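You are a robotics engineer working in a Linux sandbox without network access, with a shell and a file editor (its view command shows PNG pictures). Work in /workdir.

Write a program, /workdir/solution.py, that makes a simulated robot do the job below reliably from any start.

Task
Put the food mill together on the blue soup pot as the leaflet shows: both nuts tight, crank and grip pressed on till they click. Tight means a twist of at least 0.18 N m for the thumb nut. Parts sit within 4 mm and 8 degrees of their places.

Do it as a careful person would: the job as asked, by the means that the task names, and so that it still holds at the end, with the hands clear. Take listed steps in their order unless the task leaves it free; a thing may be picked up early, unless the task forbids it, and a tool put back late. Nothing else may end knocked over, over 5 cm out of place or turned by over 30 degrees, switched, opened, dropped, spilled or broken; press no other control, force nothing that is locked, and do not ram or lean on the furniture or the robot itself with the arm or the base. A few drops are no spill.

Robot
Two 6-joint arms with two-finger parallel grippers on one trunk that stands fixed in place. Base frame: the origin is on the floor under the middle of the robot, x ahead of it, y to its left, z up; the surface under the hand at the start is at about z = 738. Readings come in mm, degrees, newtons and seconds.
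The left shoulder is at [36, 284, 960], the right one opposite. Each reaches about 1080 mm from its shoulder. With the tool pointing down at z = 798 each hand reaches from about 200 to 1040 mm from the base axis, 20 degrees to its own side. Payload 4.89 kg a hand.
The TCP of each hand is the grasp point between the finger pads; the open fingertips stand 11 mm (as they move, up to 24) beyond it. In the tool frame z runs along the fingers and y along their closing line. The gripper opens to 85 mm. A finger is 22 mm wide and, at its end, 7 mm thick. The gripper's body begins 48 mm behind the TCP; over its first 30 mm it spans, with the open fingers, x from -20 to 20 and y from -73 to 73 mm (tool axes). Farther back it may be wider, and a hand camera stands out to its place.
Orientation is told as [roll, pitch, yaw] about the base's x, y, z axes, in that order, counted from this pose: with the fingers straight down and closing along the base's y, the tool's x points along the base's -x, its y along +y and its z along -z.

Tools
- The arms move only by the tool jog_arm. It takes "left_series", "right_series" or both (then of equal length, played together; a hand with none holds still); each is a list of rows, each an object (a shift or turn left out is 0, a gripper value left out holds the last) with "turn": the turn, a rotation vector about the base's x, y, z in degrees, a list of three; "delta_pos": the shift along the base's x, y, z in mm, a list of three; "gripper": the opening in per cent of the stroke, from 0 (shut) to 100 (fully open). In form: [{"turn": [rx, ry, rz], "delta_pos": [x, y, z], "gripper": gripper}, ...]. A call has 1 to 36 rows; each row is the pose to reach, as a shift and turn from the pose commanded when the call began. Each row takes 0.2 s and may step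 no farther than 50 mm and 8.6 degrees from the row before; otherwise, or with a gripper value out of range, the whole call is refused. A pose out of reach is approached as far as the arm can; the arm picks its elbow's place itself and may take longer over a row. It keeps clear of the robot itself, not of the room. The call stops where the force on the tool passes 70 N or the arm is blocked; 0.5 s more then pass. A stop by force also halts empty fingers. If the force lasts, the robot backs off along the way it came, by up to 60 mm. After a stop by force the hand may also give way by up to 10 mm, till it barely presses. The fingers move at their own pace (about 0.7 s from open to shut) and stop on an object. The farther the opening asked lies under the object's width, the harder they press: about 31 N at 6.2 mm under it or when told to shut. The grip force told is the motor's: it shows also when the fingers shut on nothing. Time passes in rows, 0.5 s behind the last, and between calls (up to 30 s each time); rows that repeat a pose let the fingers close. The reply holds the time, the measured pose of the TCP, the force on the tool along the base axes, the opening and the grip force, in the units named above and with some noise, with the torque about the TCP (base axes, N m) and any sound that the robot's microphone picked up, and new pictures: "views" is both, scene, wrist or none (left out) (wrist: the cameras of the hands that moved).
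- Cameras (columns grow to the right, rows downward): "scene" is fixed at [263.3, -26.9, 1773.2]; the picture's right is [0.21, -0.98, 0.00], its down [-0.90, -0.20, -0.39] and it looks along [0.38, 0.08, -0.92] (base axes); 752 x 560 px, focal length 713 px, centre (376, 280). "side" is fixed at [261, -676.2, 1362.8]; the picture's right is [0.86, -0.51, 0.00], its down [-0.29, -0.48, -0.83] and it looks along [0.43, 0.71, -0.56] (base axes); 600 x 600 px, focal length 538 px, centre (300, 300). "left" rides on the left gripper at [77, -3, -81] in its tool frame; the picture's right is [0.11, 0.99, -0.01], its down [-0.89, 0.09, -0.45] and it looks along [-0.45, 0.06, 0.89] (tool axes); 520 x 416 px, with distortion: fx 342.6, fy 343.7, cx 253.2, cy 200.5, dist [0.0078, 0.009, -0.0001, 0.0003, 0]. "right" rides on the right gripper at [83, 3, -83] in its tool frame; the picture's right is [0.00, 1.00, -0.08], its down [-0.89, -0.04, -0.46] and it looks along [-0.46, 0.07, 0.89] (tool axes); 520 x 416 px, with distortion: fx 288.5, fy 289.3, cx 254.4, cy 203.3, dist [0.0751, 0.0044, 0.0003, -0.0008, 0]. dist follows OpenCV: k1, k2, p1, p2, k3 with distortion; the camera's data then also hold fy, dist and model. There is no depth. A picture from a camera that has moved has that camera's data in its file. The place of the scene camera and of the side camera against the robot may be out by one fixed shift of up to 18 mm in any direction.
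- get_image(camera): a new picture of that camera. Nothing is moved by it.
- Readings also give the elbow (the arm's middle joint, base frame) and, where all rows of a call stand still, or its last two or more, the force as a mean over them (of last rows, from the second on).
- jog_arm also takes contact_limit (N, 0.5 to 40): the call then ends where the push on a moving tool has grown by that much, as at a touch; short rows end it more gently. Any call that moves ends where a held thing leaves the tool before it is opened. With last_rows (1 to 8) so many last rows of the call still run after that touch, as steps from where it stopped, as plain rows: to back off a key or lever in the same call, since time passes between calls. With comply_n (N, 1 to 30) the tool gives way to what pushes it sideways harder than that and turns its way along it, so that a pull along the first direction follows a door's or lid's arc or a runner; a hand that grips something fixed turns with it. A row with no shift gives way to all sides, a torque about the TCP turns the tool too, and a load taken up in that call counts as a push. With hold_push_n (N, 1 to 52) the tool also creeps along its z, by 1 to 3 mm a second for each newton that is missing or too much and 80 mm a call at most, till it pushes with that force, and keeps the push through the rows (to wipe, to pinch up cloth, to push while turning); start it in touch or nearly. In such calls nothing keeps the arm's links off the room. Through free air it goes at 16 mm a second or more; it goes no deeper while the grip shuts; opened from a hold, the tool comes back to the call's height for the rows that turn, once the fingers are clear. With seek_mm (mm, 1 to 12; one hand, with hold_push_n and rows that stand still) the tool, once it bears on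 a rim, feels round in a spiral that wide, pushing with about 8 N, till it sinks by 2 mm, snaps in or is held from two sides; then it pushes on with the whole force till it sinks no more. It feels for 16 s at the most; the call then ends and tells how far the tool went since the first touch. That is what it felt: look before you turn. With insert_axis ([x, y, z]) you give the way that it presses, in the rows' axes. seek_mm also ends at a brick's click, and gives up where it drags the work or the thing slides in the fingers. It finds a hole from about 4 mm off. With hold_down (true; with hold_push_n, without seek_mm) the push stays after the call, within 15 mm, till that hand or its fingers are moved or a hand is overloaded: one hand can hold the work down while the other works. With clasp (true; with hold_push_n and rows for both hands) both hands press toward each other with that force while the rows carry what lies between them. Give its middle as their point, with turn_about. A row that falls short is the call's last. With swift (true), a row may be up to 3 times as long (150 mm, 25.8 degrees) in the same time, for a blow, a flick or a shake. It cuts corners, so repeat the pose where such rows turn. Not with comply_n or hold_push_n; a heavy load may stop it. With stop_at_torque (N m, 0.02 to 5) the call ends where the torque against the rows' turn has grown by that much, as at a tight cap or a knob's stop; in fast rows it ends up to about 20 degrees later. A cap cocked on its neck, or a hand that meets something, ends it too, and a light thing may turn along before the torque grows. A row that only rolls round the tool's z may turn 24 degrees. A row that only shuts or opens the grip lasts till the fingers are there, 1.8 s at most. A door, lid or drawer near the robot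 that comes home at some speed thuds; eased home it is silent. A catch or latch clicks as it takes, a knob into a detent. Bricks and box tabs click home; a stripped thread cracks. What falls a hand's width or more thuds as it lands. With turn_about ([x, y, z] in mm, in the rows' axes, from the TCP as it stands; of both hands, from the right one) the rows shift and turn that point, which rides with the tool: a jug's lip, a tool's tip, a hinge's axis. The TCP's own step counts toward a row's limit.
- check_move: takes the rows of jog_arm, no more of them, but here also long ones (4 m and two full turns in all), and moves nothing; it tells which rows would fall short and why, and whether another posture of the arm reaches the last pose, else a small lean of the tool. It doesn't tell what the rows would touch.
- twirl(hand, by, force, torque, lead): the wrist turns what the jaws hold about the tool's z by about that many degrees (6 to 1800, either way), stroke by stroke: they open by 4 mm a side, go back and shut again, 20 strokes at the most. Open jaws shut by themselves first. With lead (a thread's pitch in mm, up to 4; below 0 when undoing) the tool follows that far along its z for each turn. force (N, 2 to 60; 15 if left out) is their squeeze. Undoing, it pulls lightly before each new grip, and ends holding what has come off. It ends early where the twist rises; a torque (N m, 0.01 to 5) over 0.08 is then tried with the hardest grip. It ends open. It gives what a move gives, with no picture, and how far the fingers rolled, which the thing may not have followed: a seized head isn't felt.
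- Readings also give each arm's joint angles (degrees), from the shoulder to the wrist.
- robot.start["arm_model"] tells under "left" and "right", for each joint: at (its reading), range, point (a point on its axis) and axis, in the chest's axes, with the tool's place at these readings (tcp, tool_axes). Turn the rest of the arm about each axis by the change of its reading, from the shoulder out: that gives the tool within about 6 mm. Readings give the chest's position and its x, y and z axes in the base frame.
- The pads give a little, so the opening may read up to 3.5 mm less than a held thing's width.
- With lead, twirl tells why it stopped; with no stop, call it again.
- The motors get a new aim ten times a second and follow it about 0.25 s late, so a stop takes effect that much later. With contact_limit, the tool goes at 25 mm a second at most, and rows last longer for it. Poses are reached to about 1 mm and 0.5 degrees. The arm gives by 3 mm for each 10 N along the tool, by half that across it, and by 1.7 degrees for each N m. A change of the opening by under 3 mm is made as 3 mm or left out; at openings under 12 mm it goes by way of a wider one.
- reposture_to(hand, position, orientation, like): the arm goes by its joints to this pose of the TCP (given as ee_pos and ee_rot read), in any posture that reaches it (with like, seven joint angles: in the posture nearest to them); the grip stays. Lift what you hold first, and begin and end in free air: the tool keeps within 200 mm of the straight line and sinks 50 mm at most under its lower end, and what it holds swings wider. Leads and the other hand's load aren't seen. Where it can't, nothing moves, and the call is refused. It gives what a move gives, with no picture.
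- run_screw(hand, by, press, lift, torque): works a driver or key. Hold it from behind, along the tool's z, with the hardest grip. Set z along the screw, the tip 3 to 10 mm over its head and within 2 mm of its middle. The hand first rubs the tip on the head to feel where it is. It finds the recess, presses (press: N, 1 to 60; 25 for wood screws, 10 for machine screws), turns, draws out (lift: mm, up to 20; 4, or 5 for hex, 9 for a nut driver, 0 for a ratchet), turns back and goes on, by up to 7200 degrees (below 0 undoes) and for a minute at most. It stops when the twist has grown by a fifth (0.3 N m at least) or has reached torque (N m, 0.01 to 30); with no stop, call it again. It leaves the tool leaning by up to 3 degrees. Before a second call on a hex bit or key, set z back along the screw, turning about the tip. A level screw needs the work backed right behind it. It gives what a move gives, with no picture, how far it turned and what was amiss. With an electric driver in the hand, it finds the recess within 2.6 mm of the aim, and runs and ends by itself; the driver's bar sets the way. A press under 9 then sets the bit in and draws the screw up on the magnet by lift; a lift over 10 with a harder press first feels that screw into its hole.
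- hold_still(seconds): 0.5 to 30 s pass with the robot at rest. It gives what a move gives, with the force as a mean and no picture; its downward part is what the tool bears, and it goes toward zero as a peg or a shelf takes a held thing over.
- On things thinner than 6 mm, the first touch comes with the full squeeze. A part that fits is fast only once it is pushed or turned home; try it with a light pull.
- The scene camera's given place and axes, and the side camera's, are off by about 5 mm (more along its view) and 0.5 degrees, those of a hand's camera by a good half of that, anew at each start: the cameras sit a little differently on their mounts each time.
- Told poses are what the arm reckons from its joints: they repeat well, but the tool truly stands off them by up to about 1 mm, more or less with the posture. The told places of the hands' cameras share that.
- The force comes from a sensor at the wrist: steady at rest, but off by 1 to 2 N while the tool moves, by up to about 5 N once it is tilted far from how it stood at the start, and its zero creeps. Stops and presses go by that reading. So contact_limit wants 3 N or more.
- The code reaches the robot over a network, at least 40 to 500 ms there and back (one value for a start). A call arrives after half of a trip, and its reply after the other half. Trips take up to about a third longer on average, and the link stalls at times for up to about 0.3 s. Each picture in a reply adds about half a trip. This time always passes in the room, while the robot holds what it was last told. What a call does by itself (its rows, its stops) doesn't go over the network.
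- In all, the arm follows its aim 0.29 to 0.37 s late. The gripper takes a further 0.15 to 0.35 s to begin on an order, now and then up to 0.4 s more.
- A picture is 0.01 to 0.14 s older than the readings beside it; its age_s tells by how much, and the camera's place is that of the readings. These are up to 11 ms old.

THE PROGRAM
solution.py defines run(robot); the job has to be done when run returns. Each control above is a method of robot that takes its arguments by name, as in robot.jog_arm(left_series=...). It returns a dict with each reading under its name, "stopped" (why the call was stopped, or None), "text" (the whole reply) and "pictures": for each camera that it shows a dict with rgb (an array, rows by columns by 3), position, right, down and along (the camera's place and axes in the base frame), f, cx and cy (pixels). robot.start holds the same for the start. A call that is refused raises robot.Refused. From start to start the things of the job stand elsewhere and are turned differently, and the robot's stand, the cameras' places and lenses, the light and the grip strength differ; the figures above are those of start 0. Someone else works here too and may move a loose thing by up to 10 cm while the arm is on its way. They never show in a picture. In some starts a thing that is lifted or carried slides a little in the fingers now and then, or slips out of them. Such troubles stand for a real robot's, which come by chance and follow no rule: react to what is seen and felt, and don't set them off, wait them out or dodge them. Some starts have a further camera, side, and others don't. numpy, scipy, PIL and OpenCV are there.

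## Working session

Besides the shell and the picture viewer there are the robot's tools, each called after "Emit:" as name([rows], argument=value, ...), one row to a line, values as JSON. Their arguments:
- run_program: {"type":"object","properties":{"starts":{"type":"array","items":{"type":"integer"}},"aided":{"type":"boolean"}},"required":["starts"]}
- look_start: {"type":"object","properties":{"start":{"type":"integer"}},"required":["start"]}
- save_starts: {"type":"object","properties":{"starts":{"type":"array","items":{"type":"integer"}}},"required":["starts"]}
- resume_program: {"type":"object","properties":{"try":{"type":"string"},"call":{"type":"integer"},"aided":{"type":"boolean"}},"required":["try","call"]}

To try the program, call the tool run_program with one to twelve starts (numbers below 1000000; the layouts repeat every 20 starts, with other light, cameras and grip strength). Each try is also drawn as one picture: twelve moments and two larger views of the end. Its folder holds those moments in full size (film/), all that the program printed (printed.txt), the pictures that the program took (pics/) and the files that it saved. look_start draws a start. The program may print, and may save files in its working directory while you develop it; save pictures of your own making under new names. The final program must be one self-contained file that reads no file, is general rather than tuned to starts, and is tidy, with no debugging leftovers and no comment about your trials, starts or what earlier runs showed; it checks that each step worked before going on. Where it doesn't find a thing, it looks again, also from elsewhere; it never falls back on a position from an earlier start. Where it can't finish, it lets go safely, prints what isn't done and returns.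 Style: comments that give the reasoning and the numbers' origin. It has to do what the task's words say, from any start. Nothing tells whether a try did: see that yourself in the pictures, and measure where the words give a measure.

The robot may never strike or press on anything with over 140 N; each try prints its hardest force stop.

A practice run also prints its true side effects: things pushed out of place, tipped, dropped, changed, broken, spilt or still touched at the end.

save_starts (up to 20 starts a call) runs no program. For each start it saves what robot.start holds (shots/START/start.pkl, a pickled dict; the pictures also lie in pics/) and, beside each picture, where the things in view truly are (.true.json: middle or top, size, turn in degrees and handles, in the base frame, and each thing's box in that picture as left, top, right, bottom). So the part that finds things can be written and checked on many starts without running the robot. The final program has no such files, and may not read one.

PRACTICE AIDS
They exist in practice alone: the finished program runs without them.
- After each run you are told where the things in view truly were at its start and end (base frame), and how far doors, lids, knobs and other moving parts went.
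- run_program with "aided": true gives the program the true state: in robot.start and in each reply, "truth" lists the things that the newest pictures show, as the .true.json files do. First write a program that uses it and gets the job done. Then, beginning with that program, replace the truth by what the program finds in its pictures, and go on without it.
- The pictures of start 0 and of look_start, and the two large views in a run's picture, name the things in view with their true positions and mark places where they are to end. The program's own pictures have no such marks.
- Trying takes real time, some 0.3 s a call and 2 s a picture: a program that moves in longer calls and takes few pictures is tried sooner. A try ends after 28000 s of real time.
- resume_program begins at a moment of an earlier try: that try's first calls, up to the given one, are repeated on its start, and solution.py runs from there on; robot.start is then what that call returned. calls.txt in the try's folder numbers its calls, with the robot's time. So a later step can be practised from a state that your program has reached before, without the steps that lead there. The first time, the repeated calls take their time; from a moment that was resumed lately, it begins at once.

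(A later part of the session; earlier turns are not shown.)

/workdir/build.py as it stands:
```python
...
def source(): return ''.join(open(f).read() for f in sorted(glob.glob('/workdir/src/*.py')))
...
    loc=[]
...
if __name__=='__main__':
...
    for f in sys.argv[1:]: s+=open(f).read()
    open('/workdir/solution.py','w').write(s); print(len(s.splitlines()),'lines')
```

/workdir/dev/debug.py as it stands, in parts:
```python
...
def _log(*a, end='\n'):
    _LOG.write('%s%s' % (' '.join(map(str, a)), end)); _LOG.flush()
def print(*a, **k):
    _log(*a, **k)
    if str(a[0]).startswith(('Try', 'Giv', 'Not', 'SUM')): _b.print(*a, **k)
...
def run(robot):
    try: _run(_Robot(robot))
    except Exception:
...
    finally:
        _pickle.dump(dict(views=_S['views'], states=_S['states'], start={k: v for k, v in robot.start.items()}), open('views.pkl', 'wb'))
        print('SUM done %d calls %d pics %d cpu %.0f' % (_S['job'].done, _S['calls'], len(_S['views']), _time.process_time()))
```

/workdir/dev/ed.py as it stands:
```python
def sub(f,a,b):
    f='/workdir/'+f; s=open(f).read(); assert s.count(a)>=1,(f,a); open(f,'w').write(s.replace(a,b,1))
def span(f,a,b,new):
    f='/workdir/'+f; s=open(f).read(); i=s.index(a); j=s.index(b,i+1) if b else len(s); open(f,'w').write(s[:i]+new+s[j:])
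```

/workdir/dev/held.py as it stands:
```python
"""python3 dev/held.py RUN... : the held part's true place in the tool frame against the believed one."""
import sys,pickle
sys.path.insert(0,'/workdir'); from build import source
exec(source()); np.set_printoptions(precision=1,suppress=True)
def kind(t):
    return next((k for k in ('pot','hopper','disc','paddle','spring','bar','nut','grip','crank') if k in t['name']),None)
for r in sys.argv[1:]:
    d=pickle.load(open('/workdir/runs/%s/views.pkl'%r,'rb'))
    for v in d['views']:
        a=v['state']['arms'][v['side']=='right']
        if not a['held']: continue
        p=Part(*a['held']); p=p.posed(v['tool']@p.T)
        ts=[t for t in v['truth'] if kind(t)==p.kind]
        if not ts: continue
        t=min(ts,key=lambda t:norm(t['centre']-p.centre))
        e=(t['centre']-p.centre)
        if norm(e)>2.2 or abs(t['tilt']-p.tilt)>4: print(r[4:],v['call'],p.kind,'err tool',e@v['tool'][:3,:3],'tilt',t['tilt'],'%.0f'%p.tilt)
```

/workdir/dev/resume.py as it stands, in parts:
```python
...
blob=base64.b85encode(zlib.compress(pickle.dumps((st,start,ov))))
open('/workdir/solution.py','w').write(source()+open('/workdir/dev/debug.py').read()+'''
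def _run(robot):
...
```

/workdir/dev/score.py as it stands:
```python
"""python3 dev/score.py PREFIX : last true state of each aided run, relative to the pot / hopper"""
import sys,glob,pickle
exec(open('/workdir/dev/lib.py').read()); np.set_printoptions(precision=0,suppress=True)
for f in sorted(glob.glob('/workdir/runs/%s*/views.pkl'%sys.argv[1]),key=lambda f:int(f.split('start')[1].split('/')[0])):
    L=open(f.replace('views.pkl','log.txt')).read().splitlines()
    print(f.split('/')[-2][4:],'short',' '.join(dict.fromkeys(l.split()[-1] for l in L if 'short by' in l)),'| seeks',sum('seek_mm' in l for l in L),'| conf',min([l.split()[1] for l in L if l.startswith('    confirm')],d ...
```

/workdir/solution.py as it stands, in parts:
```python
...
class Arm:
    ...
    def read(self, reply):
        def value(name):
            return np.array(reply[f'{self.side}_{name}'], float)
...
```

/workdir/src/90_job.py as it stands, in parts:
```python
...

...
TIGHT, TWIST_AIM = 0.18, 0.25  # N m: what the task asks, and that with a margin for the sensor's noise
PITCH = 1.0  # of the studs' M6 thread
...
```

Emit:
run_program(starts=[1,2,3,7,10,11,12,19], aided=true)

```text
start 1: the program crashed; ended at 1337 s after 503 calls; force stops 0; side effects: none; picture: runs/015_start1/film.png
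truly, at the start (base frame, mm): blue soup pot middle [805.0, 35.0, 786.0], turned -153.0 degrees; mill hopper middle [863.0, 388.0, 796.0], turned 110.0 degrees; sieve disc middle [947.0, -153.0, 767.0], turned 151.0 degrees; mill paddle middle [1054.0, -338.0, 791.0], turned 44.0 degrees; mill spring middle [713.0, 381.0, 771.0], turned -103.0 degrees; bridge bar middle [835.0, -324.0, 762.0], turned 91.0 degrees; thumb nut middle [917.0, -385.0, 755.0], turned -150.0 degrees; thumb nut middle [757.0, -377.0, 755.0], turned 70.0 degrees; mill crank middle [797.0, -169.0, 769.0], turned -42.0 degrees; red crank grip middle [783.0, 229.0, 770.0], turned -23.0 degrees; cherry board middle [878.0, -210.0, 752.0], turned -91.0 degrees; beech board middle [857.0, 274.0, 752.0], turned -81.0 degrees
truly, at the end (base frame, mm): blue soup pot middle [802.0, 35.0, 786.0], turned -154.0 degrees; mill hopper middle [811.0, 6.0, 833.0], turned 20.0 degrees; sieve disc middle [798.0, 37.0, 807.0], turned 129.0 degrees; mill paddle middle [799.0, 36.0, 843.0], turned 23.0 degrees; mill spring middle [798.0, 36.0, 840.0], turned -135.0 degrees; bridge bar middle [800.0, 36.0, 859.0], turned -160.0 degrees; thumb nut middle [712.0, 4.0, 872.0], turned 117.0 degrees; thumb nut middle [887.0, 69.0, 872.0], turned 23.0 degrees; mill crank middle [825.0, 46.0, 887.0], turned 21.0 degrees; red crank grip middle [852.0, 57.0, 904.0], turned -166.0 degrees; beech board middle [857.0, 274.0, 752.0], turned -81.0 degrees; food mill leaflet middle [1150.0, 57.0, 875.0], turned -88.0 degrees; cherry board middle [878.0, -210.0, 752.0], turned -91.0 degrees
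SUM done 9 calls 503 pics 128 cpu 89
Traceback (most recent call last):
  File "solution.py", line 1914, in run
    try: _run(_Robot(robot))
         ~~~~^^^^^^^^^^^^^^^
  File "solution.py", line 1844, in run
    job.run()
    ~~~~~~~^^
  File "solution.py", line 1838, in run
    self.persist(self.square_up, next(part for part in self.built if part.kind == 'bar'))
    ~~~~~~~~~~~~^^^^^^^^^^^^^^^^^^^^^^^^^^^^^^^^^^^^^^^^^^^^^^^^^^^^^^^^^^^^^^^^^^^^^^^^^
  File "solution.py", line 1820, in persist
    step(subject)
    ~~~~^^^^^^^^^
  File "solution.py", line 1878, in g
    r = f(*a, **k)
  File "solution.py", line 1787, in square_up
    if max(distance / FIT_MM, angle / FIT_DEGREES) < (0.35 if moves_left > 1 else 0.8):
                      ^^^^^^
NameError: name 'FIT_MM' is not defined

start 2: the program crashed; ended at 1197 s after 455 calls; force stops 0; side effects: none; picture: runs/015_start2/film.png
truly, at the start (base frame, mm): blue soup pot middle [687.0, 89.0, 788.0], turned -167.0 degrees; mill hopper middle [673.0, 458.0, 799.0], turned 35.0 degrees; sieve disc middle [711.0, -64.0, 769.0], turned -137.0 degrees; mill paddle middle [792.0, -234.0, 803.0], turned -176.0 degrees; mill spring middle [505.0, 342.0, 773.0], turned 115.0 degrees; bridge bar middle [614.0, -150.0, 764.0], turned -83.0 degrees; thumb nut middle [517.0, -84.0, 766.0], turned 41.0 degrees; thumb nut middle [497.0, -136.0, 766.0], turned 98.0 degrees; mill crank middle [529.0, -326.0, 762.0], turned 155.0 degrees; red crank grip middle [762.0, 281.0, 772.0], turned 164.0 degrees; beech board middle [637.0, 366.0, 754.0], turned -81.0 degrees; cherry board middle [644.0, -143.0, 754.0], turned -86.0 degrees; food mill leaflet middle [921.0, 96.0, 873.0], turned -89.0 degrees
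truly, at the end (base frame, mm): blue soup pot middle [687.0, 90.0, 788.0], turned -167.0 degrees; mill hopper middle [684.0, 125.0, 837.0], turned -173.0 degrees; sieve disc middle [688.0, 92.0, 810.0], turned 148.0 degrees; mill paddle middle [688.0, 92.0, 847.0], turned -170.0 degrees; mill spring middle [688.0, 93.0, 844.0], turned 94.0 degrees; bridge bar middle [688.0, 93.0, 864.0], turned -174.0 degrees; thumb nut middle [782.0, 103.0, 877.0], turned -33.0 degrees; thumb nut middle [593.0, 81.0, 877.0], turned -30.0 degrees; mill crank middle [661.0, 89.0, 892.0], turned -173.0 degrees; red crank grip middle [631.0, 85.0, 909.0], turned 167.0 degrees; cherry board middle [644.0, -143.0, 754.0], turned -86.0 degrees; beech board middle [637.0, 366.0, 754.0], turned -81.0 degrees; food mill leaflet middle [921.0, 96.0, 873.0], turned -89.0 degrees
SUM done 9 calls 455 pics 119 cpu 68
Traceback (most recent call last):
  File "solution.py", line 1914, in run
    try: _run(_Robot(robot))
         ~~~~^^^^^^^^^^^^^^^
  File "solution.py", line 1844, in run
    job.run()
    ~~~~~~~^^
  File "solution.py", line 1838, in run
    self.persist(self.square_up, next(part for part in self.built if part.kind == 'bar'))
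    ~~~~~~~~~~~~^^^^^^^^^^^^^^^^^^^^^^^^^^^^^^^^^^^^^^^^^^^^^^^^^^^^^^^^^^^^^^^^^^^^^^^^^
  File "solution.py", line 1820, in persist
    step(subject)
    ~~~~^^^^^^^^^
  File "solution.py", line 1878, in g
    r = f(*a, **k)
  File "solution.py", line 1787, in square_up
    if max(distance / FIT_MM, angle / FIT_DEGREES) < (0.35 if moves_left > 1 else 0.8):
                      ^^^^^^
NameError: name 'FIT_MM' is not defined

start 3: the program crashed; ended at 1283 s after 490 calls; force stops 0; side effects: none; picture: runs/015_start3/film.png
truly, at the start (base frame, mm): blue soup pot middle [791.0, 25.0, 779.0], turned -106.0 degrees; mill hopper middle [837.0, 358.0, 789.0], turned 163.0 degrees; sieve disc middle [834.0, -174.0, 762.0], turned 15.0 degrees; mill paddle middle [896.0, -372.0, 789.0], turned -117.0 degrees; mill spring middle [652.0, 374.0, 765.0], turned 70.0 degrees; bridge bar middle [718.0, -241.0, 757.0], turned -81.0 degrees; thumb nut middle [657.0, -379.0, 750.0], turned 79.0 degrees; thumb nut middle [672.0, -337.0, 760.0], turned -153.0 degrees; mill crank middle [631.0, -187.0, 764.0], turned -60.0 degrees; red crank grip middle [630.0, 239.0, 765.0], turned -152.0 degrees; cherry board middle [748.0, -220.0, 748.0], turned -88.0 degrees; beech board middle [772.0, 303.0, 748.0], turned -102.0 degrees
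truly, at the end (base frame, mm): blue soup pot middle [791.0, 25.0, 779.0], turned -105.0 degrees; mill hopper middle [817.0, 15.0, 824.0], turned 69.0 degrees; sieve disc middle [789.0, 25.0, 799.0], turned 36.0 degrees; mill paddle middle [789.0, 25.0, 833.0], turned -112.0 degrees; bridge bar middle [790.0, 26.0, 848.0], turned 69.0 degrees; thumb nut middle [821.0, 107.0, 860.0], turned -138.0 degrees; thumb nut middle [757.0, -55.0, 860.0], turned -114.0 degrees; mill crank middle [799.0, 49.0, 874.0], turned 67.0 degrees; red crank grip middle [810.0, 75.0, 890.0], turned 145.0 degrees; beech board middle [772.0, 303.0, 748.0], turned -102.0 degrees; food mill leaflet middle [1040.0, -12.0, 876.0], turned -95.0 degrees; cherry board middle [748.0, -220.0, 748.0], turned -88.0 degrees
SUM done 9 calls 490 pics 123 cpu 75
Traceback (most recent call last):
  File "solution.py", line 1914, in run
    try: _run(_Robot(robot))
         ~~~~^^^^^^^^^^^^^^^
  File "solution.py", line 1844, in run
    job.run()
    ~~~~~~~^^
  File "solution.py", line 1838, in run
    self.persist(self.square_up, next(part for part in self.built if part.kind == 'bar'))
    ~~~~~~~~~~~~^^^^^^^^^^^^^^^^^^^^^^^^^^^^^^^^^^^^^^^^^^^^^^^^^^^^^^^^^^^^^^^^^^^^^^^^^
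  File "solution.py", line 1820, in persist
    step(subject)
    ~~~~^^^^^^^^^
  File "solution.py", line 1878, in g
    r = f(*a, **k)
  File "solution.py", line 1787, in square_up
    if max(distance / FIT_MM, angle / FIT_DEGREES) < (0.35 if moves_left > 1 else 0.8):
                      ^^^^^^
NameError: name 'FIT_MM' is not defined

start 7: the program ran to its end; ended at 672 s after 293 calls; force stops 0; side effects: none; picture: runs/015_start7/film.png
truly, at the start (base frame, mm): blue soup pot middle [699.0, 32.0, 781.0], turned -17.0 degrees; mill hopper middle [777.0, 315.0, 792.0], turned -83.0 degrees; sieve disc middle [783.0, -225.0, 763.0], turned 87.0 degrees; mill paddle middle [787.0, -378.0, 796.0], turned -45.0 degrees; mill spring middle [659.0, 409.0, 766.0], turned 118.0 degrees; bridge bar middle [686.0, -248.0, 757.0], turned -54.0 degrees; thumb nut middle [568.0, -202.0, 760.0], turned -4.0 degrees; thumb nut middle [544.0, -391.0, 750.0], turned -118.0 degrees; mill crank middle [604.0, -324.0, 765.0], turned -168.0 degrees; red crank grip middle [633.0, 274.0, 766.0], turned 162.0 degrees; beech board middle [758.0, 291.0, 747.0], turned -95.0 degrees; cherry board middle [706.0, -264.0, 747.0], turned -96.0 degrees
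truly, at the end (base frame, mm): blue soup pot middle [699.0, 32.0, 781.0], turned -17.0 degrees; mill hopper middle [709.0, 63.0, 828.0], turned 163.0 degrees; sieve disc middle [700.0, 32.0, 802.0], turned 115.0 degrees; mill paddle middle [701.0, 32.0, 838.0], turned -16.0 degrees; mill spring middle [655.0, 269.0, 761.0], turned 78.0 degrees; bridge bar middle [686.0, -248.0, 757.0], turned -54.0 degrees; thumb nut middle [568.0, -202.0, 760.0], turned -4.0 degrees; thumb nut middle [544.0, -391.0, 750.0], turned -118.0 degrees; mill crank middle [604.0, -324.0, 765.0], turned -168.0 degrees; red crank grip middle [600.0, 273.0, 763.0], turned -158.0 degrees
Trying again: the hopper has slipped out of the fingers.
Trying again: the spring has slipped out of the fingers.
Trying again: the fingers met something on their way to the spring.
Trying again: the fingers met something on their way to the spring.
Trying again: the fingers met something on their way to the spring.
Trying again: the fingers met something on their way to the spring.
Giving up: the fingers met something on their way to the spring. Not done: spring, bar, nut, nut, crank, grip.
SUM done 3 calls 293 pics 92 cpu 80

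start 10: the program crashed; ended at 1190 s after 464 calls; force stops 0; side effects: none; picture: runs/015_start10/film.png
truly, at the start (base frame, mm): blue soup pot middle [790.0, -69.0, 783.0], turned -162.0 degrees; mill hopper middle [735.0, 175.0, 795.0], turned -54.0 degrees; sieve disc middle [769.0, -220.0, 768.0], turned -146.0 degrees; mill paddle middle [810.0, -360.0, 799.0], turned 93.0 degrees; mill spring middle [619.0, 168.0, 771.0], turned -65.0 degrees; bridge bar middle [668.0, -352.0, 762.0], turned -90.0 degrees; thumb nut middle [742.0, -487.0, 754.0], turned 31.0 degrees; thumb nut middle [539.0, -474.0, 754.0], turned -180.0 degrees; mill crank middle [580.0, -262.0, 770.0], turned 105.0 degrees; red crank grip middle [626.0, 117.0, 770.0], turned -123.0 degrees; cherry board middle [702.0, -299.0, 752.0], turned -85.0 degrees; beech board middle [742.0, 185.0, 752.0], turned -82.0 degrees
truly, at the end (base frame, mm): blue soup pot middle [790.0, -72.0, 783.0], turned -165.0 degrees; mill hopper middle [783.0, -39.0, 828.0], turned -170.0 degrees; sieve disc middle [789.0, -69.0, 804.0], turned 177.0 degrees; mill paddle middle [789.0, -68.0, 838.0], turned -172.0 degrees; mill spring middle [789.0, -69.0, 835.0], turned -75.0 degrees; bridge bar middle [788.0, -69.0, 853.0], turned 10.0 degrees; thumb nut middle [875.0, -54.0, 865.0], turned -92.0 degrees; thumb nut middle [702.0, -85.0, 865.0], turned 62.0 degrees; mill crank middle [763.0, -72.0, 879.0], turned -172.0 degrees; red crank grip middle [736.0, -76.0, 895.0], turned 140.0 degrees; food mill leaflet middle [998.0, -104.0, 879.0], turned -97.0 degrees; cherry board middle [702.0, -299.0, 752.0], turned -85.0 degrees; beech board middle [742.0, 185.0, 752.0],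 turned -82.0 degrees
SUM done 9 calls 464 pics 121 cpu 76
Traceback (most recent call last):
  File "solution.py", line 1914, in run
    try: _run(_Robot(robot))
         ~~~~^^^^^^^^^^^^^^^
  File "solution.py", line 1844, in run
    job.run()
    ~~~~~~~^^
  File "solution.py", line 1838, in run
    self.persist(self.square_up, next(part for part in self.built if part.kind == 'bar'))
    ~~~~~~~~~~~~^^^^^^^^^^^^^^^^^^^^^^^^^^^^^^^^^^^^^^^^^^^^^^^^^^^^^^^^^^^^^^^^^^^^^^^^^
  File "solution.py", line 1820, in persist
    step(subject)
    ~~~~^^^^^^^^^
  File "solution.py", line 1878, in g
    r = f(*a, **k)
  File "solution.py", line 1787, in square_up
    if max(distance / FIT_MM, angle / FIT_DEGREES) < (0.35 if moves_left > 1 else 0.8):
                      ^^^^^^
NameError: name 'FIT_MM' is not defined

start 11: the program crashed; ended at 1407 s after 518 calls; force stops 0; side effects: none; picture: runs/015_start11/film.png
truly, at the start (base frame, mm): blue soup pot middle [774.0, 76.0, 776.0], turned 164.0 degrees; mill hopper middle [859.0, 358.0, 787.0], turned -138.0 degrees; sieve disc middle [862.0, -86.0, 758.0], turned -93.0 degrees; mill paddle middle [905.0, -290.0, 791.0], turned -97.0 degrees; mill spring middle [693.0, 333.0, 761.0], turned -119.0 degrees; bridge bar middle [799.0, -208.0, 752.0], turned -160.0 degrees; thumb nut middle [760.0, -311.0, 755.0], turned 49.0 degrees; thumb nut middle [631.0, -249.0, 750.0], turned -92.0 degrees; mill crank middle [658.0, -140.0, 760.0], turned 117.0 degrees; red crank grip middle [676.0, 469.0, 751.0], turned 172.0 degrees; cherry board middle [775.0, -178.0, 742.0], turned -85.0 degrees; beech board middle [819.0, 348.0, 742.0], turned -110.0 degrees
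truly, at the end (base frame, mm): blue soup pot middle [774.0, 76.0, 776.0], turned 164.0 degrees; mill hopper middle [783.0, 106.0, 825.0], turned 165.0 degrees; sieve disc middle [776.0, 73.0, 799.0], turned -82.0 degrees; mill paddle middle [775.0, 73.0, 835.0], turned -12.0 degrees; mill spring middle [776.0, 72.0, 832.0], turned -141.0 degrees; bridge bar middle [774.0, 74.0, 851.0], turned 165.0 degrees; thumb nut middle [866.0, 49.0, 864.0], turned -27.0 degrees; thumb nut middle [684.0, 98.0, 864.0], turned 179.0 degrees; mill crank middle [748.0, 80.0, 880.0], turned 166.0 degrees; red crank grip middle [719.0, 87.0, 897.0], turned 158.0 degrees; food mill leaflet middle [1081.0, 63.0, 867.0], turned -94.0 degrees; beech board middle [819.0, 348.0, 742.0], turned -110.0 degrees; cherry board middle [775.0, -178.0, 742.0], turned -85.0 degrees
Trying again: the nut has slipped out of the fingers.
SUM done 9 calls 518 pics 133 cpu 74
Traceback (most recent call last):
  File "solution.py", line 1914, in run
    try: _run(_Robot(robot))
         ~~~~^^^^^^^^^^^^^^^
  File "solution.py", line 1844, in run
    job.run()
    ~~~~~~~^^
  File "solution.py", line 1838, in run
    self.persist(self.square_up, next(part for part in self.built if part.kind == 'bar'))
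    ~~~~~~~~~~~~^^^^^^^^^^^^^^^^^^^^^^^^^^^^^^^^^^^^^^^^^^^^^^^^^^^^^^^^^^^^^^^^^^^^^^^^^
  File "solution.py", line 1820, in persist
    step(subject)
    ~~~~^^^^^^^^^
  File "solution.py", line 1878, in g
    r = f(*a, **k)
  File "solution.py", line 1787, in square_up
    if max(distance / FIT_MM, angle / FIT_DEGREES) < (0.35 if moves_left > 1 else 0.8):
                      ^^^^^^
NameError: name 'FIT_MM' is not defined

start 12: the program crashed; ended at 1243 s after 497 calls; force stops 0; side effects: none; picture: runs/015_start12/film.png
truly, at the start (base frame, mm): blue soup pot middle [728.0, 79.0, 774.0], turned -177.0 degrees; mill hopper middle [675.0, 340.0, 785.0], turned 108.0 degrees; sieve disc middle [728.0, -128.0, 757.0], turned 90.0 degrees; mill paddle middle [608.0, -120.0, 789.0], turned -131.0 degrees; mill spring middle [526.0, 292.0, 760.0], turned 112.0 degrees; bridge bar middle [648.0, -331.0, 751.0], turned 97.0 degrees; thumb nut middle [592.0, -344.0, 744.0], turned -171.0 degrees; thumb nut middle [538.0, -221.0, 754.0], turned 10.0 degrees; mill crank middle [782.0, -236.0, 759.0], turned 160.0 degrees; red crank grip middle [540.0, 357.0, 760.0], turned -108.0 degrees; cherry board middle [648.0, -196.0, 742.0], turned -91.0 degrees; beech board middle [669.0, 328.0, 742.0], turned -92.0 degrees
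truly, at the end (base frame, mm): blue soup pot middle [728.0, 79.0, 774.0], turned -177.0 degrees; mill hopper middle [732.0, 113.0, 820.0], turned 176.0 degrees; sieve disc middle [729.0, 82.0, 795.0], turned 106.0 degrees; mill paddle middle [730.0, 82.0, 830.0], turned 176.0 degrees; mill spring middle [729.0, 82.0, 827.0], turned 73.0 degrees; bridge bar middle [729.0, 81.0, 846.0], turned 176.0 degrees; thumb nut middle [639.0, 88.0, 858.0], turned 120.0 degrees; thumb nut middle [820.0, 75.0, 858.0], turned -67.0 degrees; mill crank middle [703.0, 85.0, 873.0], turned 175.0 degrees; red crank grip middle [675.0, 87.0, 889.0], turned 32.0 degrees; food mill leaflet middle [949.0, 14.0, 862.0], turned -90.0 degrees; beech board middle [669.0, 328.0, 742.0], turned -92.0 degrees; cherry board middle [648.0, -196.0, 742.0], turned -91.0 degrees
Trying again: the disc has been moved.
SUM done 9 calls 497 pics 128 cpu 75
Traceback (most recent call last):
  File "solution.py", line 1914, in run
    try: _run(_Robot(robot))
         ~~~~^^^^^^^^^^^^^^^
  File "solution.py", line 1844, in run
    job.run()
    ~~~~~~~^^
  File "solution.py", line 1838, in run
    self.persist(self.square_up, next(part for part in self.built if part.kind == 'bar'))
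    ~~~~~~~~~~~~^^^^^^^^^^^^^^^^^^^^^^^^^^^^^^^^^^^^^^^^^^^^^^^^^^^^^^^^^^^^^^^^^^^^^^^^^
  File "solution.py", line 1820, in persist
    step(subject)
    ~~~~^^^^^^^^^
  File "solution.py", line 1878, in g
    r = f(*a, **k)
  File "solution.py", line 1787, in square_up
    if max(distance / FIT_MM, angle / FIT_DEGREES) < (0.35 if moves_left > 1 else 0.8):
                      ^^^^^^
NameError: name 'FIT_MM' is not defined

start 19: the program crashed; ended at 1534 s after 542 calls; force stops 0; side effects: none; picture: runs/015_start19/film.png
truly, at the start (base frame, mm): blue soup pot middle [805.0, 43.0, 772.0], turned -4.0 degrees; mill hopper middle [789.0, 282.0, 783.0], turned -58.0 degrees; sieve disc middle [853.0, -133.0, 756.0], turned 116.0 degrees; mill paddle middle [884.0, -369.0, 782.0], turned -40.0 degrees; mill spring middle [601.0, 228.0, 759.0], turned -4.0 degrees; bridge bar middle [631.0, -264.0, 750.0], turned 127.0 degrees; thumb nut middle [877.0, -248.0, 753.0], turned -121.0 degrees; thumb nut middle [631.0, -366.0, 753.0], turned 144.0 degrees; mill crank middle [699.0, -151.0, 758.0], turned 160.0 degrees; red crank grip middle [610.0, 345.0, 758.0], turned -106.0 degrees; cherry board middle [760.0, -228.0, 741.0], turned -81.0 degrees; beech board middle [732.0, 298.0, 741.0], turned -76.0 degrees
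truly, at the end (base frame, mm): blue soup pot middle [783.0, 44.0, 772.0], turned -2.0 degrees; mill hopper middle [789.0, 75.0, 818.0], turned 172.0 degrees; sieve disc middle [786.0, 45.0, 793.0], turned 129.0 degrees; mill paddle middle [786.0, 45.0, 827.0], turned -8.0 degrees; mill spring middle [786.0, 45.0, 824.0], turned -27.0 degrees; bridge bar middle [785.0, 46.0, 843.0], turned 172.0 degrees; thumb nut middle [697.0, 58.0, 855.0], turned 103.0 degrees; thumb nut middle [872.0, 32.0, 855.0], turned 76.0 degrees; mill crank middle [760.0, 49.0, 869.0], turned 172.0 degrees; red crank grip middle [732.0, 53.0, 885.0], turned 56.0 degrees; food mill leaflet middle [1039.0, 50.0, 868.0], turned -86.0 degrees; beech board middle [732.0, 298.0, 741.0], turned -76.0 degrees; cherry board middle [760.0, -228.0, 741.0], turned -81.0 degrees
Trying again: the paddle has slipped out of the fingers.
Trying again: the paddle has slipped out of the fingers.
SUM done 9 calls 542 pics 136 cpu 70
Traceback (most recent call last):
  File "solution.py", line 1914, in run
    try: _run(_Robot(robot))
         ~~~~^^^^^^^^^^^^^^^
  File "solution.py", line 1844, in run
    job.run()
    ~~~~~~~^^
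  File "solution.py", line 1838, in run
    self.persist(self.square_up, next(part for part in self.built if part.kind == 'bar'))
    ~~~~~~~~~~~~^^^^^^^^^^^^^^^^^^^^^^^^^^^^^^^^^^^^^^^^^^^^^^^^^^^^^^^^^^^^^^^^^^^^^^^^^
  File "solution.py", line 1820, in persist
    step(subject)
    ~~~~^^^^^^^^^
  File "solution.py", line 1878, in g
    r = f(*a, **k)
  File "solution.py", line 1787, in square_up
    if max(distance / FIT_MM, angle / FIT_DEGREES) < (0.35 if moves_left > 1 else 0.8):
                      ^^^^^^
NameError: name 'FIT_MM' is not defined
```

```bash
cd /workdir && python3 - <<'E'
exec(open('/workdir/dev/ed.py').read())
if 'FIT_MM, FIT' not in open('src/90_job.py').read():
    sub('src/90_job.py',"TIGHT, TWIST_AIM","FIT_MM, FIT_DEGREES = 4.0, 8.0  # how near its place the task wants each part\nTIGHT, TWIST_AIM")
open('build.py','w').write('''import glob,sys,ast,builtins,symtable
def source(): return ''.join(open(f).read() for f in sorted(glob.glob('/workdir/src/*.py')))
def lint(s):
    top=symtable.symtable(s,'s','exec'); have={x.get_name() for x in top.get_symbols() if x.is_assigned() or x.is_imported() or x.is_namespace()}; used=set()
    def walk(t):
        for x in t.get_symbols():
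            if x.is_referenced() and (x.is_global() or t is top): used.add(x.get_name())
        for c in t.get_children(): walk(c)
    walk(top); tree=ast.parse(s)
    attrs={n.attr for n in ast.walk(tree) if isinstance(n,ast.Attribute) and isinstance(n.ctx,ast.Load)}
    defs={f.name for c in tree.body if isinstance(c,ast.ClassDef) for f in c.body if isinstance(f,ast.FunctionDef)}|{n.attr for n in ast.walk(tree) if isinstance(n,ast.Attribute) and isinstance(n.ctx,ast.Store)}
    mine={n.attr for n in ast.walk(tree) if isinstance(n,ast.Attribute) and isinstance(n.value,ast.Name) and n.value.id in('self','arm','job','part')}
    loc=[]
    for f in ast.walk(tree):
        if isinstance(f,ast.FunctionDef):
            N=[n for n in ast.walk(f) if isinstance(n,ast.Name)]; ld={n.id for n in N if isinstance(n.ctx,ast.Load)}
            loc+=[f.name+'.'+x for x in ({n.id for n in N}|{a.arg for a in f.args.args})-ld-{'_','self'}]
    for k,v in (('UNDEFINED',(used-have-set(dir(builtins)))|(mine-defs-{'ROOMY'})),('unused',(have-used-{'run'})|(defs-attrs-{'__init__'})|set(loc)),('long',[i+1 for i,l in enumerate(s.splitlines()) if len(l)>120])):
        if v: print(k,v)
if __name__=='__main__':
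    s=source(); lint(s)
    for f in sys.argv[1:]: s+=open(f).read()
    open('/workdir/solution.py','w').write(s); print(len(s.splitlines()),'lines')
''')
sub('dev/debug.py',"_log(_tb.format_exc()); raise","_log(_tb.format_exc()); _b.print('CRASH', _tb.format_exc()[-300:])")
E
python3 build.py dev/debug.py; python3 dev/score.py 015; python3 dev/tv.py 015_start7 176 235 spring grip | cut -c1-150 | head -14; grep -E "inspect spring|plan|search" runs/015_start7/log.txt | tail -14 | cut -c1-110 | head -7; grep -h SQUARE runs/015_start{2,10,19}/log.txt | cut -c1-30
```

```text
long [1578, 1670]
1920 lines
start1 short 1.5 1.8 0.9 1.0 1.2 -0.1 | seeks 0 | conf 0.75/1.60 | 4.3/0.0
start2 short -0.1 1.4 0.8 0.6 1.6 0.9 1.3 2.3 | seeks 0 | conf 0.78/2.00 | 1.7/0.0
start3 short 1.2 1.7 1.1 2.6 1.9 2.3 0.8 0.3 | seeks 0 | conf 0.71/1.65 | 2.3/0.0
start7 short 1.4 1.6 2.1 | seeks 0 | conf 0.80/1.93 | 
start10 short 17.2 7.5 2.3 1.0 4.2 0.9 -0.1 0.0 0.5 0.7 14.1 1.2 | seeks 2 | conf 0.75/2.00 | 2.4/0.0
start11 short 0.5 1.8 1.2 1.6 0.7 -0.5 -0.4 9.8 15.1 1.5 | seeks 2 | conf 0.74/2.00 | 3.4/0.0
start12 short 0.1 1.3 2.0 -0.6 0.3 -0.0 0.6 2.3 | seeks 0 | conf 0.74/2.00 | 2.0/0.0
start19 short 0.9 1.1 5.4 4.2 1.8 1.6 1.3 1.5 12.5 -0.1 | seeks 2 | conf 0.78/1.90 | 3.5/0.0
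177 l [683. 420. 824.] spring[659 409 766] y118 t0 grip[631 270 766] y-131 t81
180 l [660. 409. 831.] spring[659 409 766] y118 t0 grip[631 270 766] y-131 t81
184 l [659. 410. 810.] spring[659 409 792] y118 t0 grip[631 270 766] y-131 t81
191 l [692.  50. 975.] spring[662 269 761] y78 t90 grip[606 272 763] y-156 t52
193 l [664. 259. 958.] spring[662 269 761] y78 t90 grip[606 272 763] y-156 t52
196 l [675. 289. 812.] spring[662 269 761] y78 t90 grip[606 272 763] y-156 t52
199 l [690. 261. 807.] spring[662 269 761] y78 t90 grip[606 272 763] y-156 t52
202 l [641. 288. 815.] spring[662 269 761] y78 t90 grip[606 272 763] y-156 t52
209 l [704.  54. 976.] spring[662 268 761] y78 t90 grip[607 272 763] y-159 t52
211 l [644. 291. 950.] spring[662 268 761] y78 t90 grip[607 272 763] y-159 t52
214 l [684. 271. 808.] spring[662 268 761] y78 t90 grip[607 272 763] y-159 t52
217 l [673. 291. 808.] spring[662 268 761] y78 t90 grip[607 272 763] y-159 t52
220 l [664. 294. 811.] spring[662 268 761] y78 t90 grip[607 272 763] y-159 t52
223 l [695. 285. 806.] spring[662 268 761] y78 t90 grip[607 272 763] y-159 t52
    plan left cost 77 lean 60
    plan left cost 9 lean 0
    inspect spring[676.2 266.3 758.2] y-74.4 t81.4 None
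    search spring 1 0.72 spring[656.1 269.5 749.6] y-123.5 t32.4
    inspect spring[656.1 269.5 749.6] y-123.5 t32.4 None
    search spring 1 0.81 spring[650.6 271.5 758.8] y-101.7 t90.0
    inspect spring[649.9 271.9 762.8] y-103.4 t91.1 0.63
SQUARE_UP #451 t=1189 cpu=67 b
SQUARE_UP #460 t=1185 cpu=76 b
SQUARE_UP #538 t=1527 cpu=69 b
```

View /tmp/v.png

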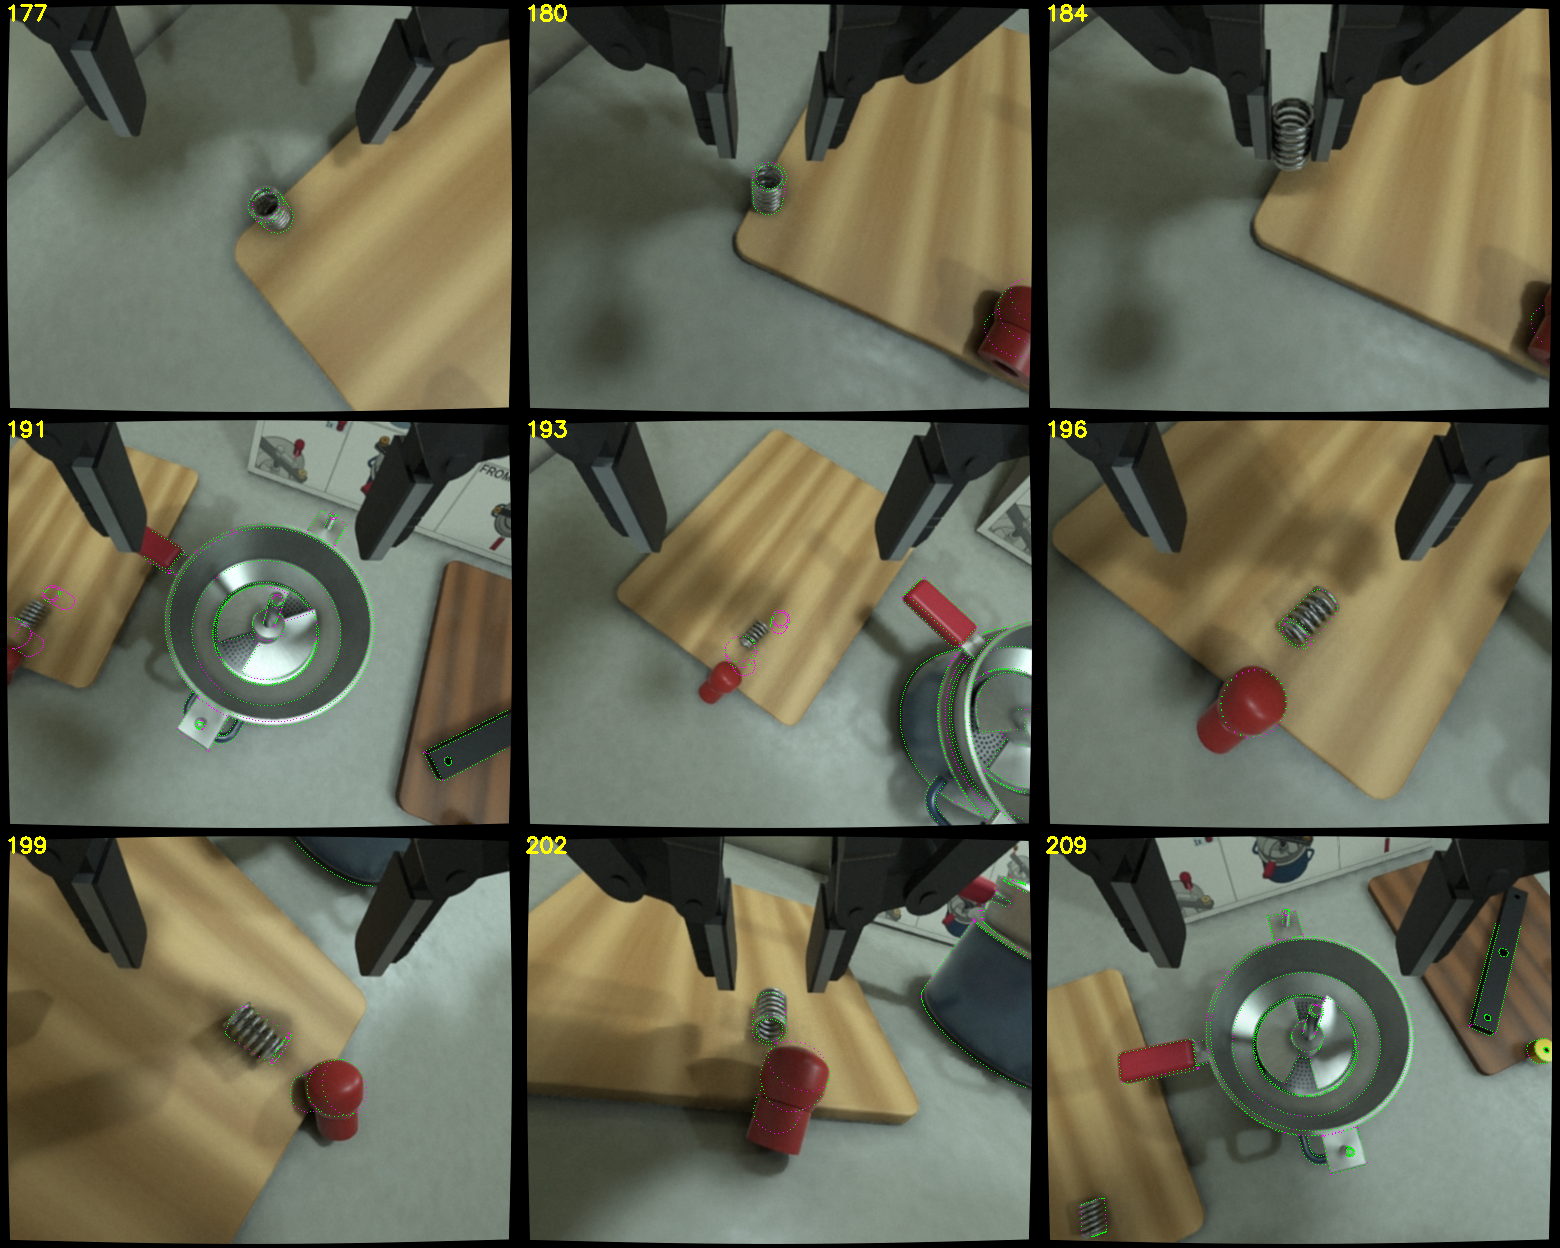

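```bash
cd /workdir && sed -n '/spring has slipped/,$p' runs/015_start7/log.txt | grep -E "inspect|plan|search|contact" | cut -c1-150 | sed 's/stopped in row.*as mu[c]*//; s/jog_arm //' | head -24; python3 dev/held.py $(cd runs; ls -d 015_*) | awk '{k=$1" "$3; c[k]++; if(c[k]==1||c[k]==4)print}' | head -30
```

```text
      #187 {'contact_limit': 10} ->   pos [699.6, 195.3, 947.7] F [-0.6, -0.8, 0.1] w 15.9 
    search grip 1 0.80 grip[613.2 269.7 740.4] y-175.6 t0.0
    search spring 1 0.79 spring[673.6 267.9 757.8] y-76.8 t65.0
      #195 {'contact_limit': 7} ->   pos [674.9, 289.2, 811.8] F [-0.9, -0.7, 0.5] w 84.8 
      #198 {'contact_limit': 7} ->   pos [690.2, 260.6, 807.4] F [-0.8, -0.7, 0.5] w 84.8 
    inspect spring[675.6 267.8 758.2] y-74.1 t81.4 0.62
    plan None
    plan left cost 77 lean 60
    plan left cost 9 lean 0
      #201 {'contact_limit': 7} ->   pos [640.6, 287.7, 815.4] F [-1.0, 0.6, -0.7] w 30.5 
      #203 {'contact_limit': 5} ->   pos [652.9, 276.7, 782.1] F [0.1, 0
      #205 {'contact_limit': 10} ->   pos [645.8, 282.4, 799.6] F [-1.1, 0.4, -0.1] w 38.3 
      #213 {'contact_limit': 7} ->   pos [684.2, 270.8, 808.1] F [-0.6, -0.8, 0.8] w 85.3 
      #216 {'contact_limit': 7} ->   pos [672.9, 291.4, 807.6] F [-1.1, -0.7, -0.2] w 85.3 
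    inspect spring[676.2 266.3 758.2] y-74.4 t81.4 None
    search spring 1 0.72 spring[656.1 269.5 749.6] y-123.5 t32.4
      #219 {'contact_limit': 7} ->   pos [663.5, 294.4, 811.4] F [-0.8, -0.2, 0.0] w 85.3 
      #222 {'contact_limit': 7} ->   pos [694.6, 285.4, 806.3] F [-0.6, -0.2, 0.5] w 85.3 
    inspect spring[656.1 269.5 749.6] y-123.5 t32.4 None
    search spring 1 0.81 spring[650.6 271.5 758.8] y-101.7 t90.0
      #225 {'contact_limit': 7} ->   pos [689.9, 270.4, 806.7] F [-0.7, -1.4, 0.4] w 85.3 
      #228 {'contact_limit': 7} ->   pos [678.3, 290.7, 807.1] F [-0.5, 0.0, 0.2] w 85.3 
    inspect spring[649.9 271.9 762.8] y-103.4 t91.1 0.63
    plan left cost 79 lean 40
start1 171 spring err tool [-0.5 -0.1  1.2] tilt 0 7
start10 64 hopper err tool [-2.9  3.8 12.2] tilt 5 3
start10 77 hopper err tool [0.  2.4 5.1] tilt 5 3
start10 151 paddle err tool [-1.7  0.9  2.7] tilt 1 1
start10 179 spring err tool [ 1.5  1.6 -0. ] tilt 2 0
start11 427 crank err tool [ 1.4 -0.6 -1.7] tilt 0 2
start11 480 grip err tool [-0.4  0.   2.4] tilt 2 0
start12 62 hopper err tool [ 0.1  1.9 -3.9] tilt 3 3
start12 71 hopper err tool [-1.3  1.4 -2.7] tilt 0 0
start12 458 grip err tool [ 1.9  0.8 -1.9] tilt 2 1
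start19 187 paddle err tool [-1.8  0.2  3.4] tilt 10 10
start19 195 paddle err tool [-2.3 -0.3  3.4] tilt 3 0
start2 64 hopper err tool [ 0.3  1.6 -1.7] tilt 4 4
start2 72 hopper err tool [-1.4  0.9 -2.1] tilt 1 0
start2 424 grip err tool [-1.2  0.5  1.2] tilt 5 0
start3 98 disc err tool [-0.5  0.2  3.1] tilt 1 9
start7 82 hopper err tool [1.7 1.6 0.7] tilt 4 4
```

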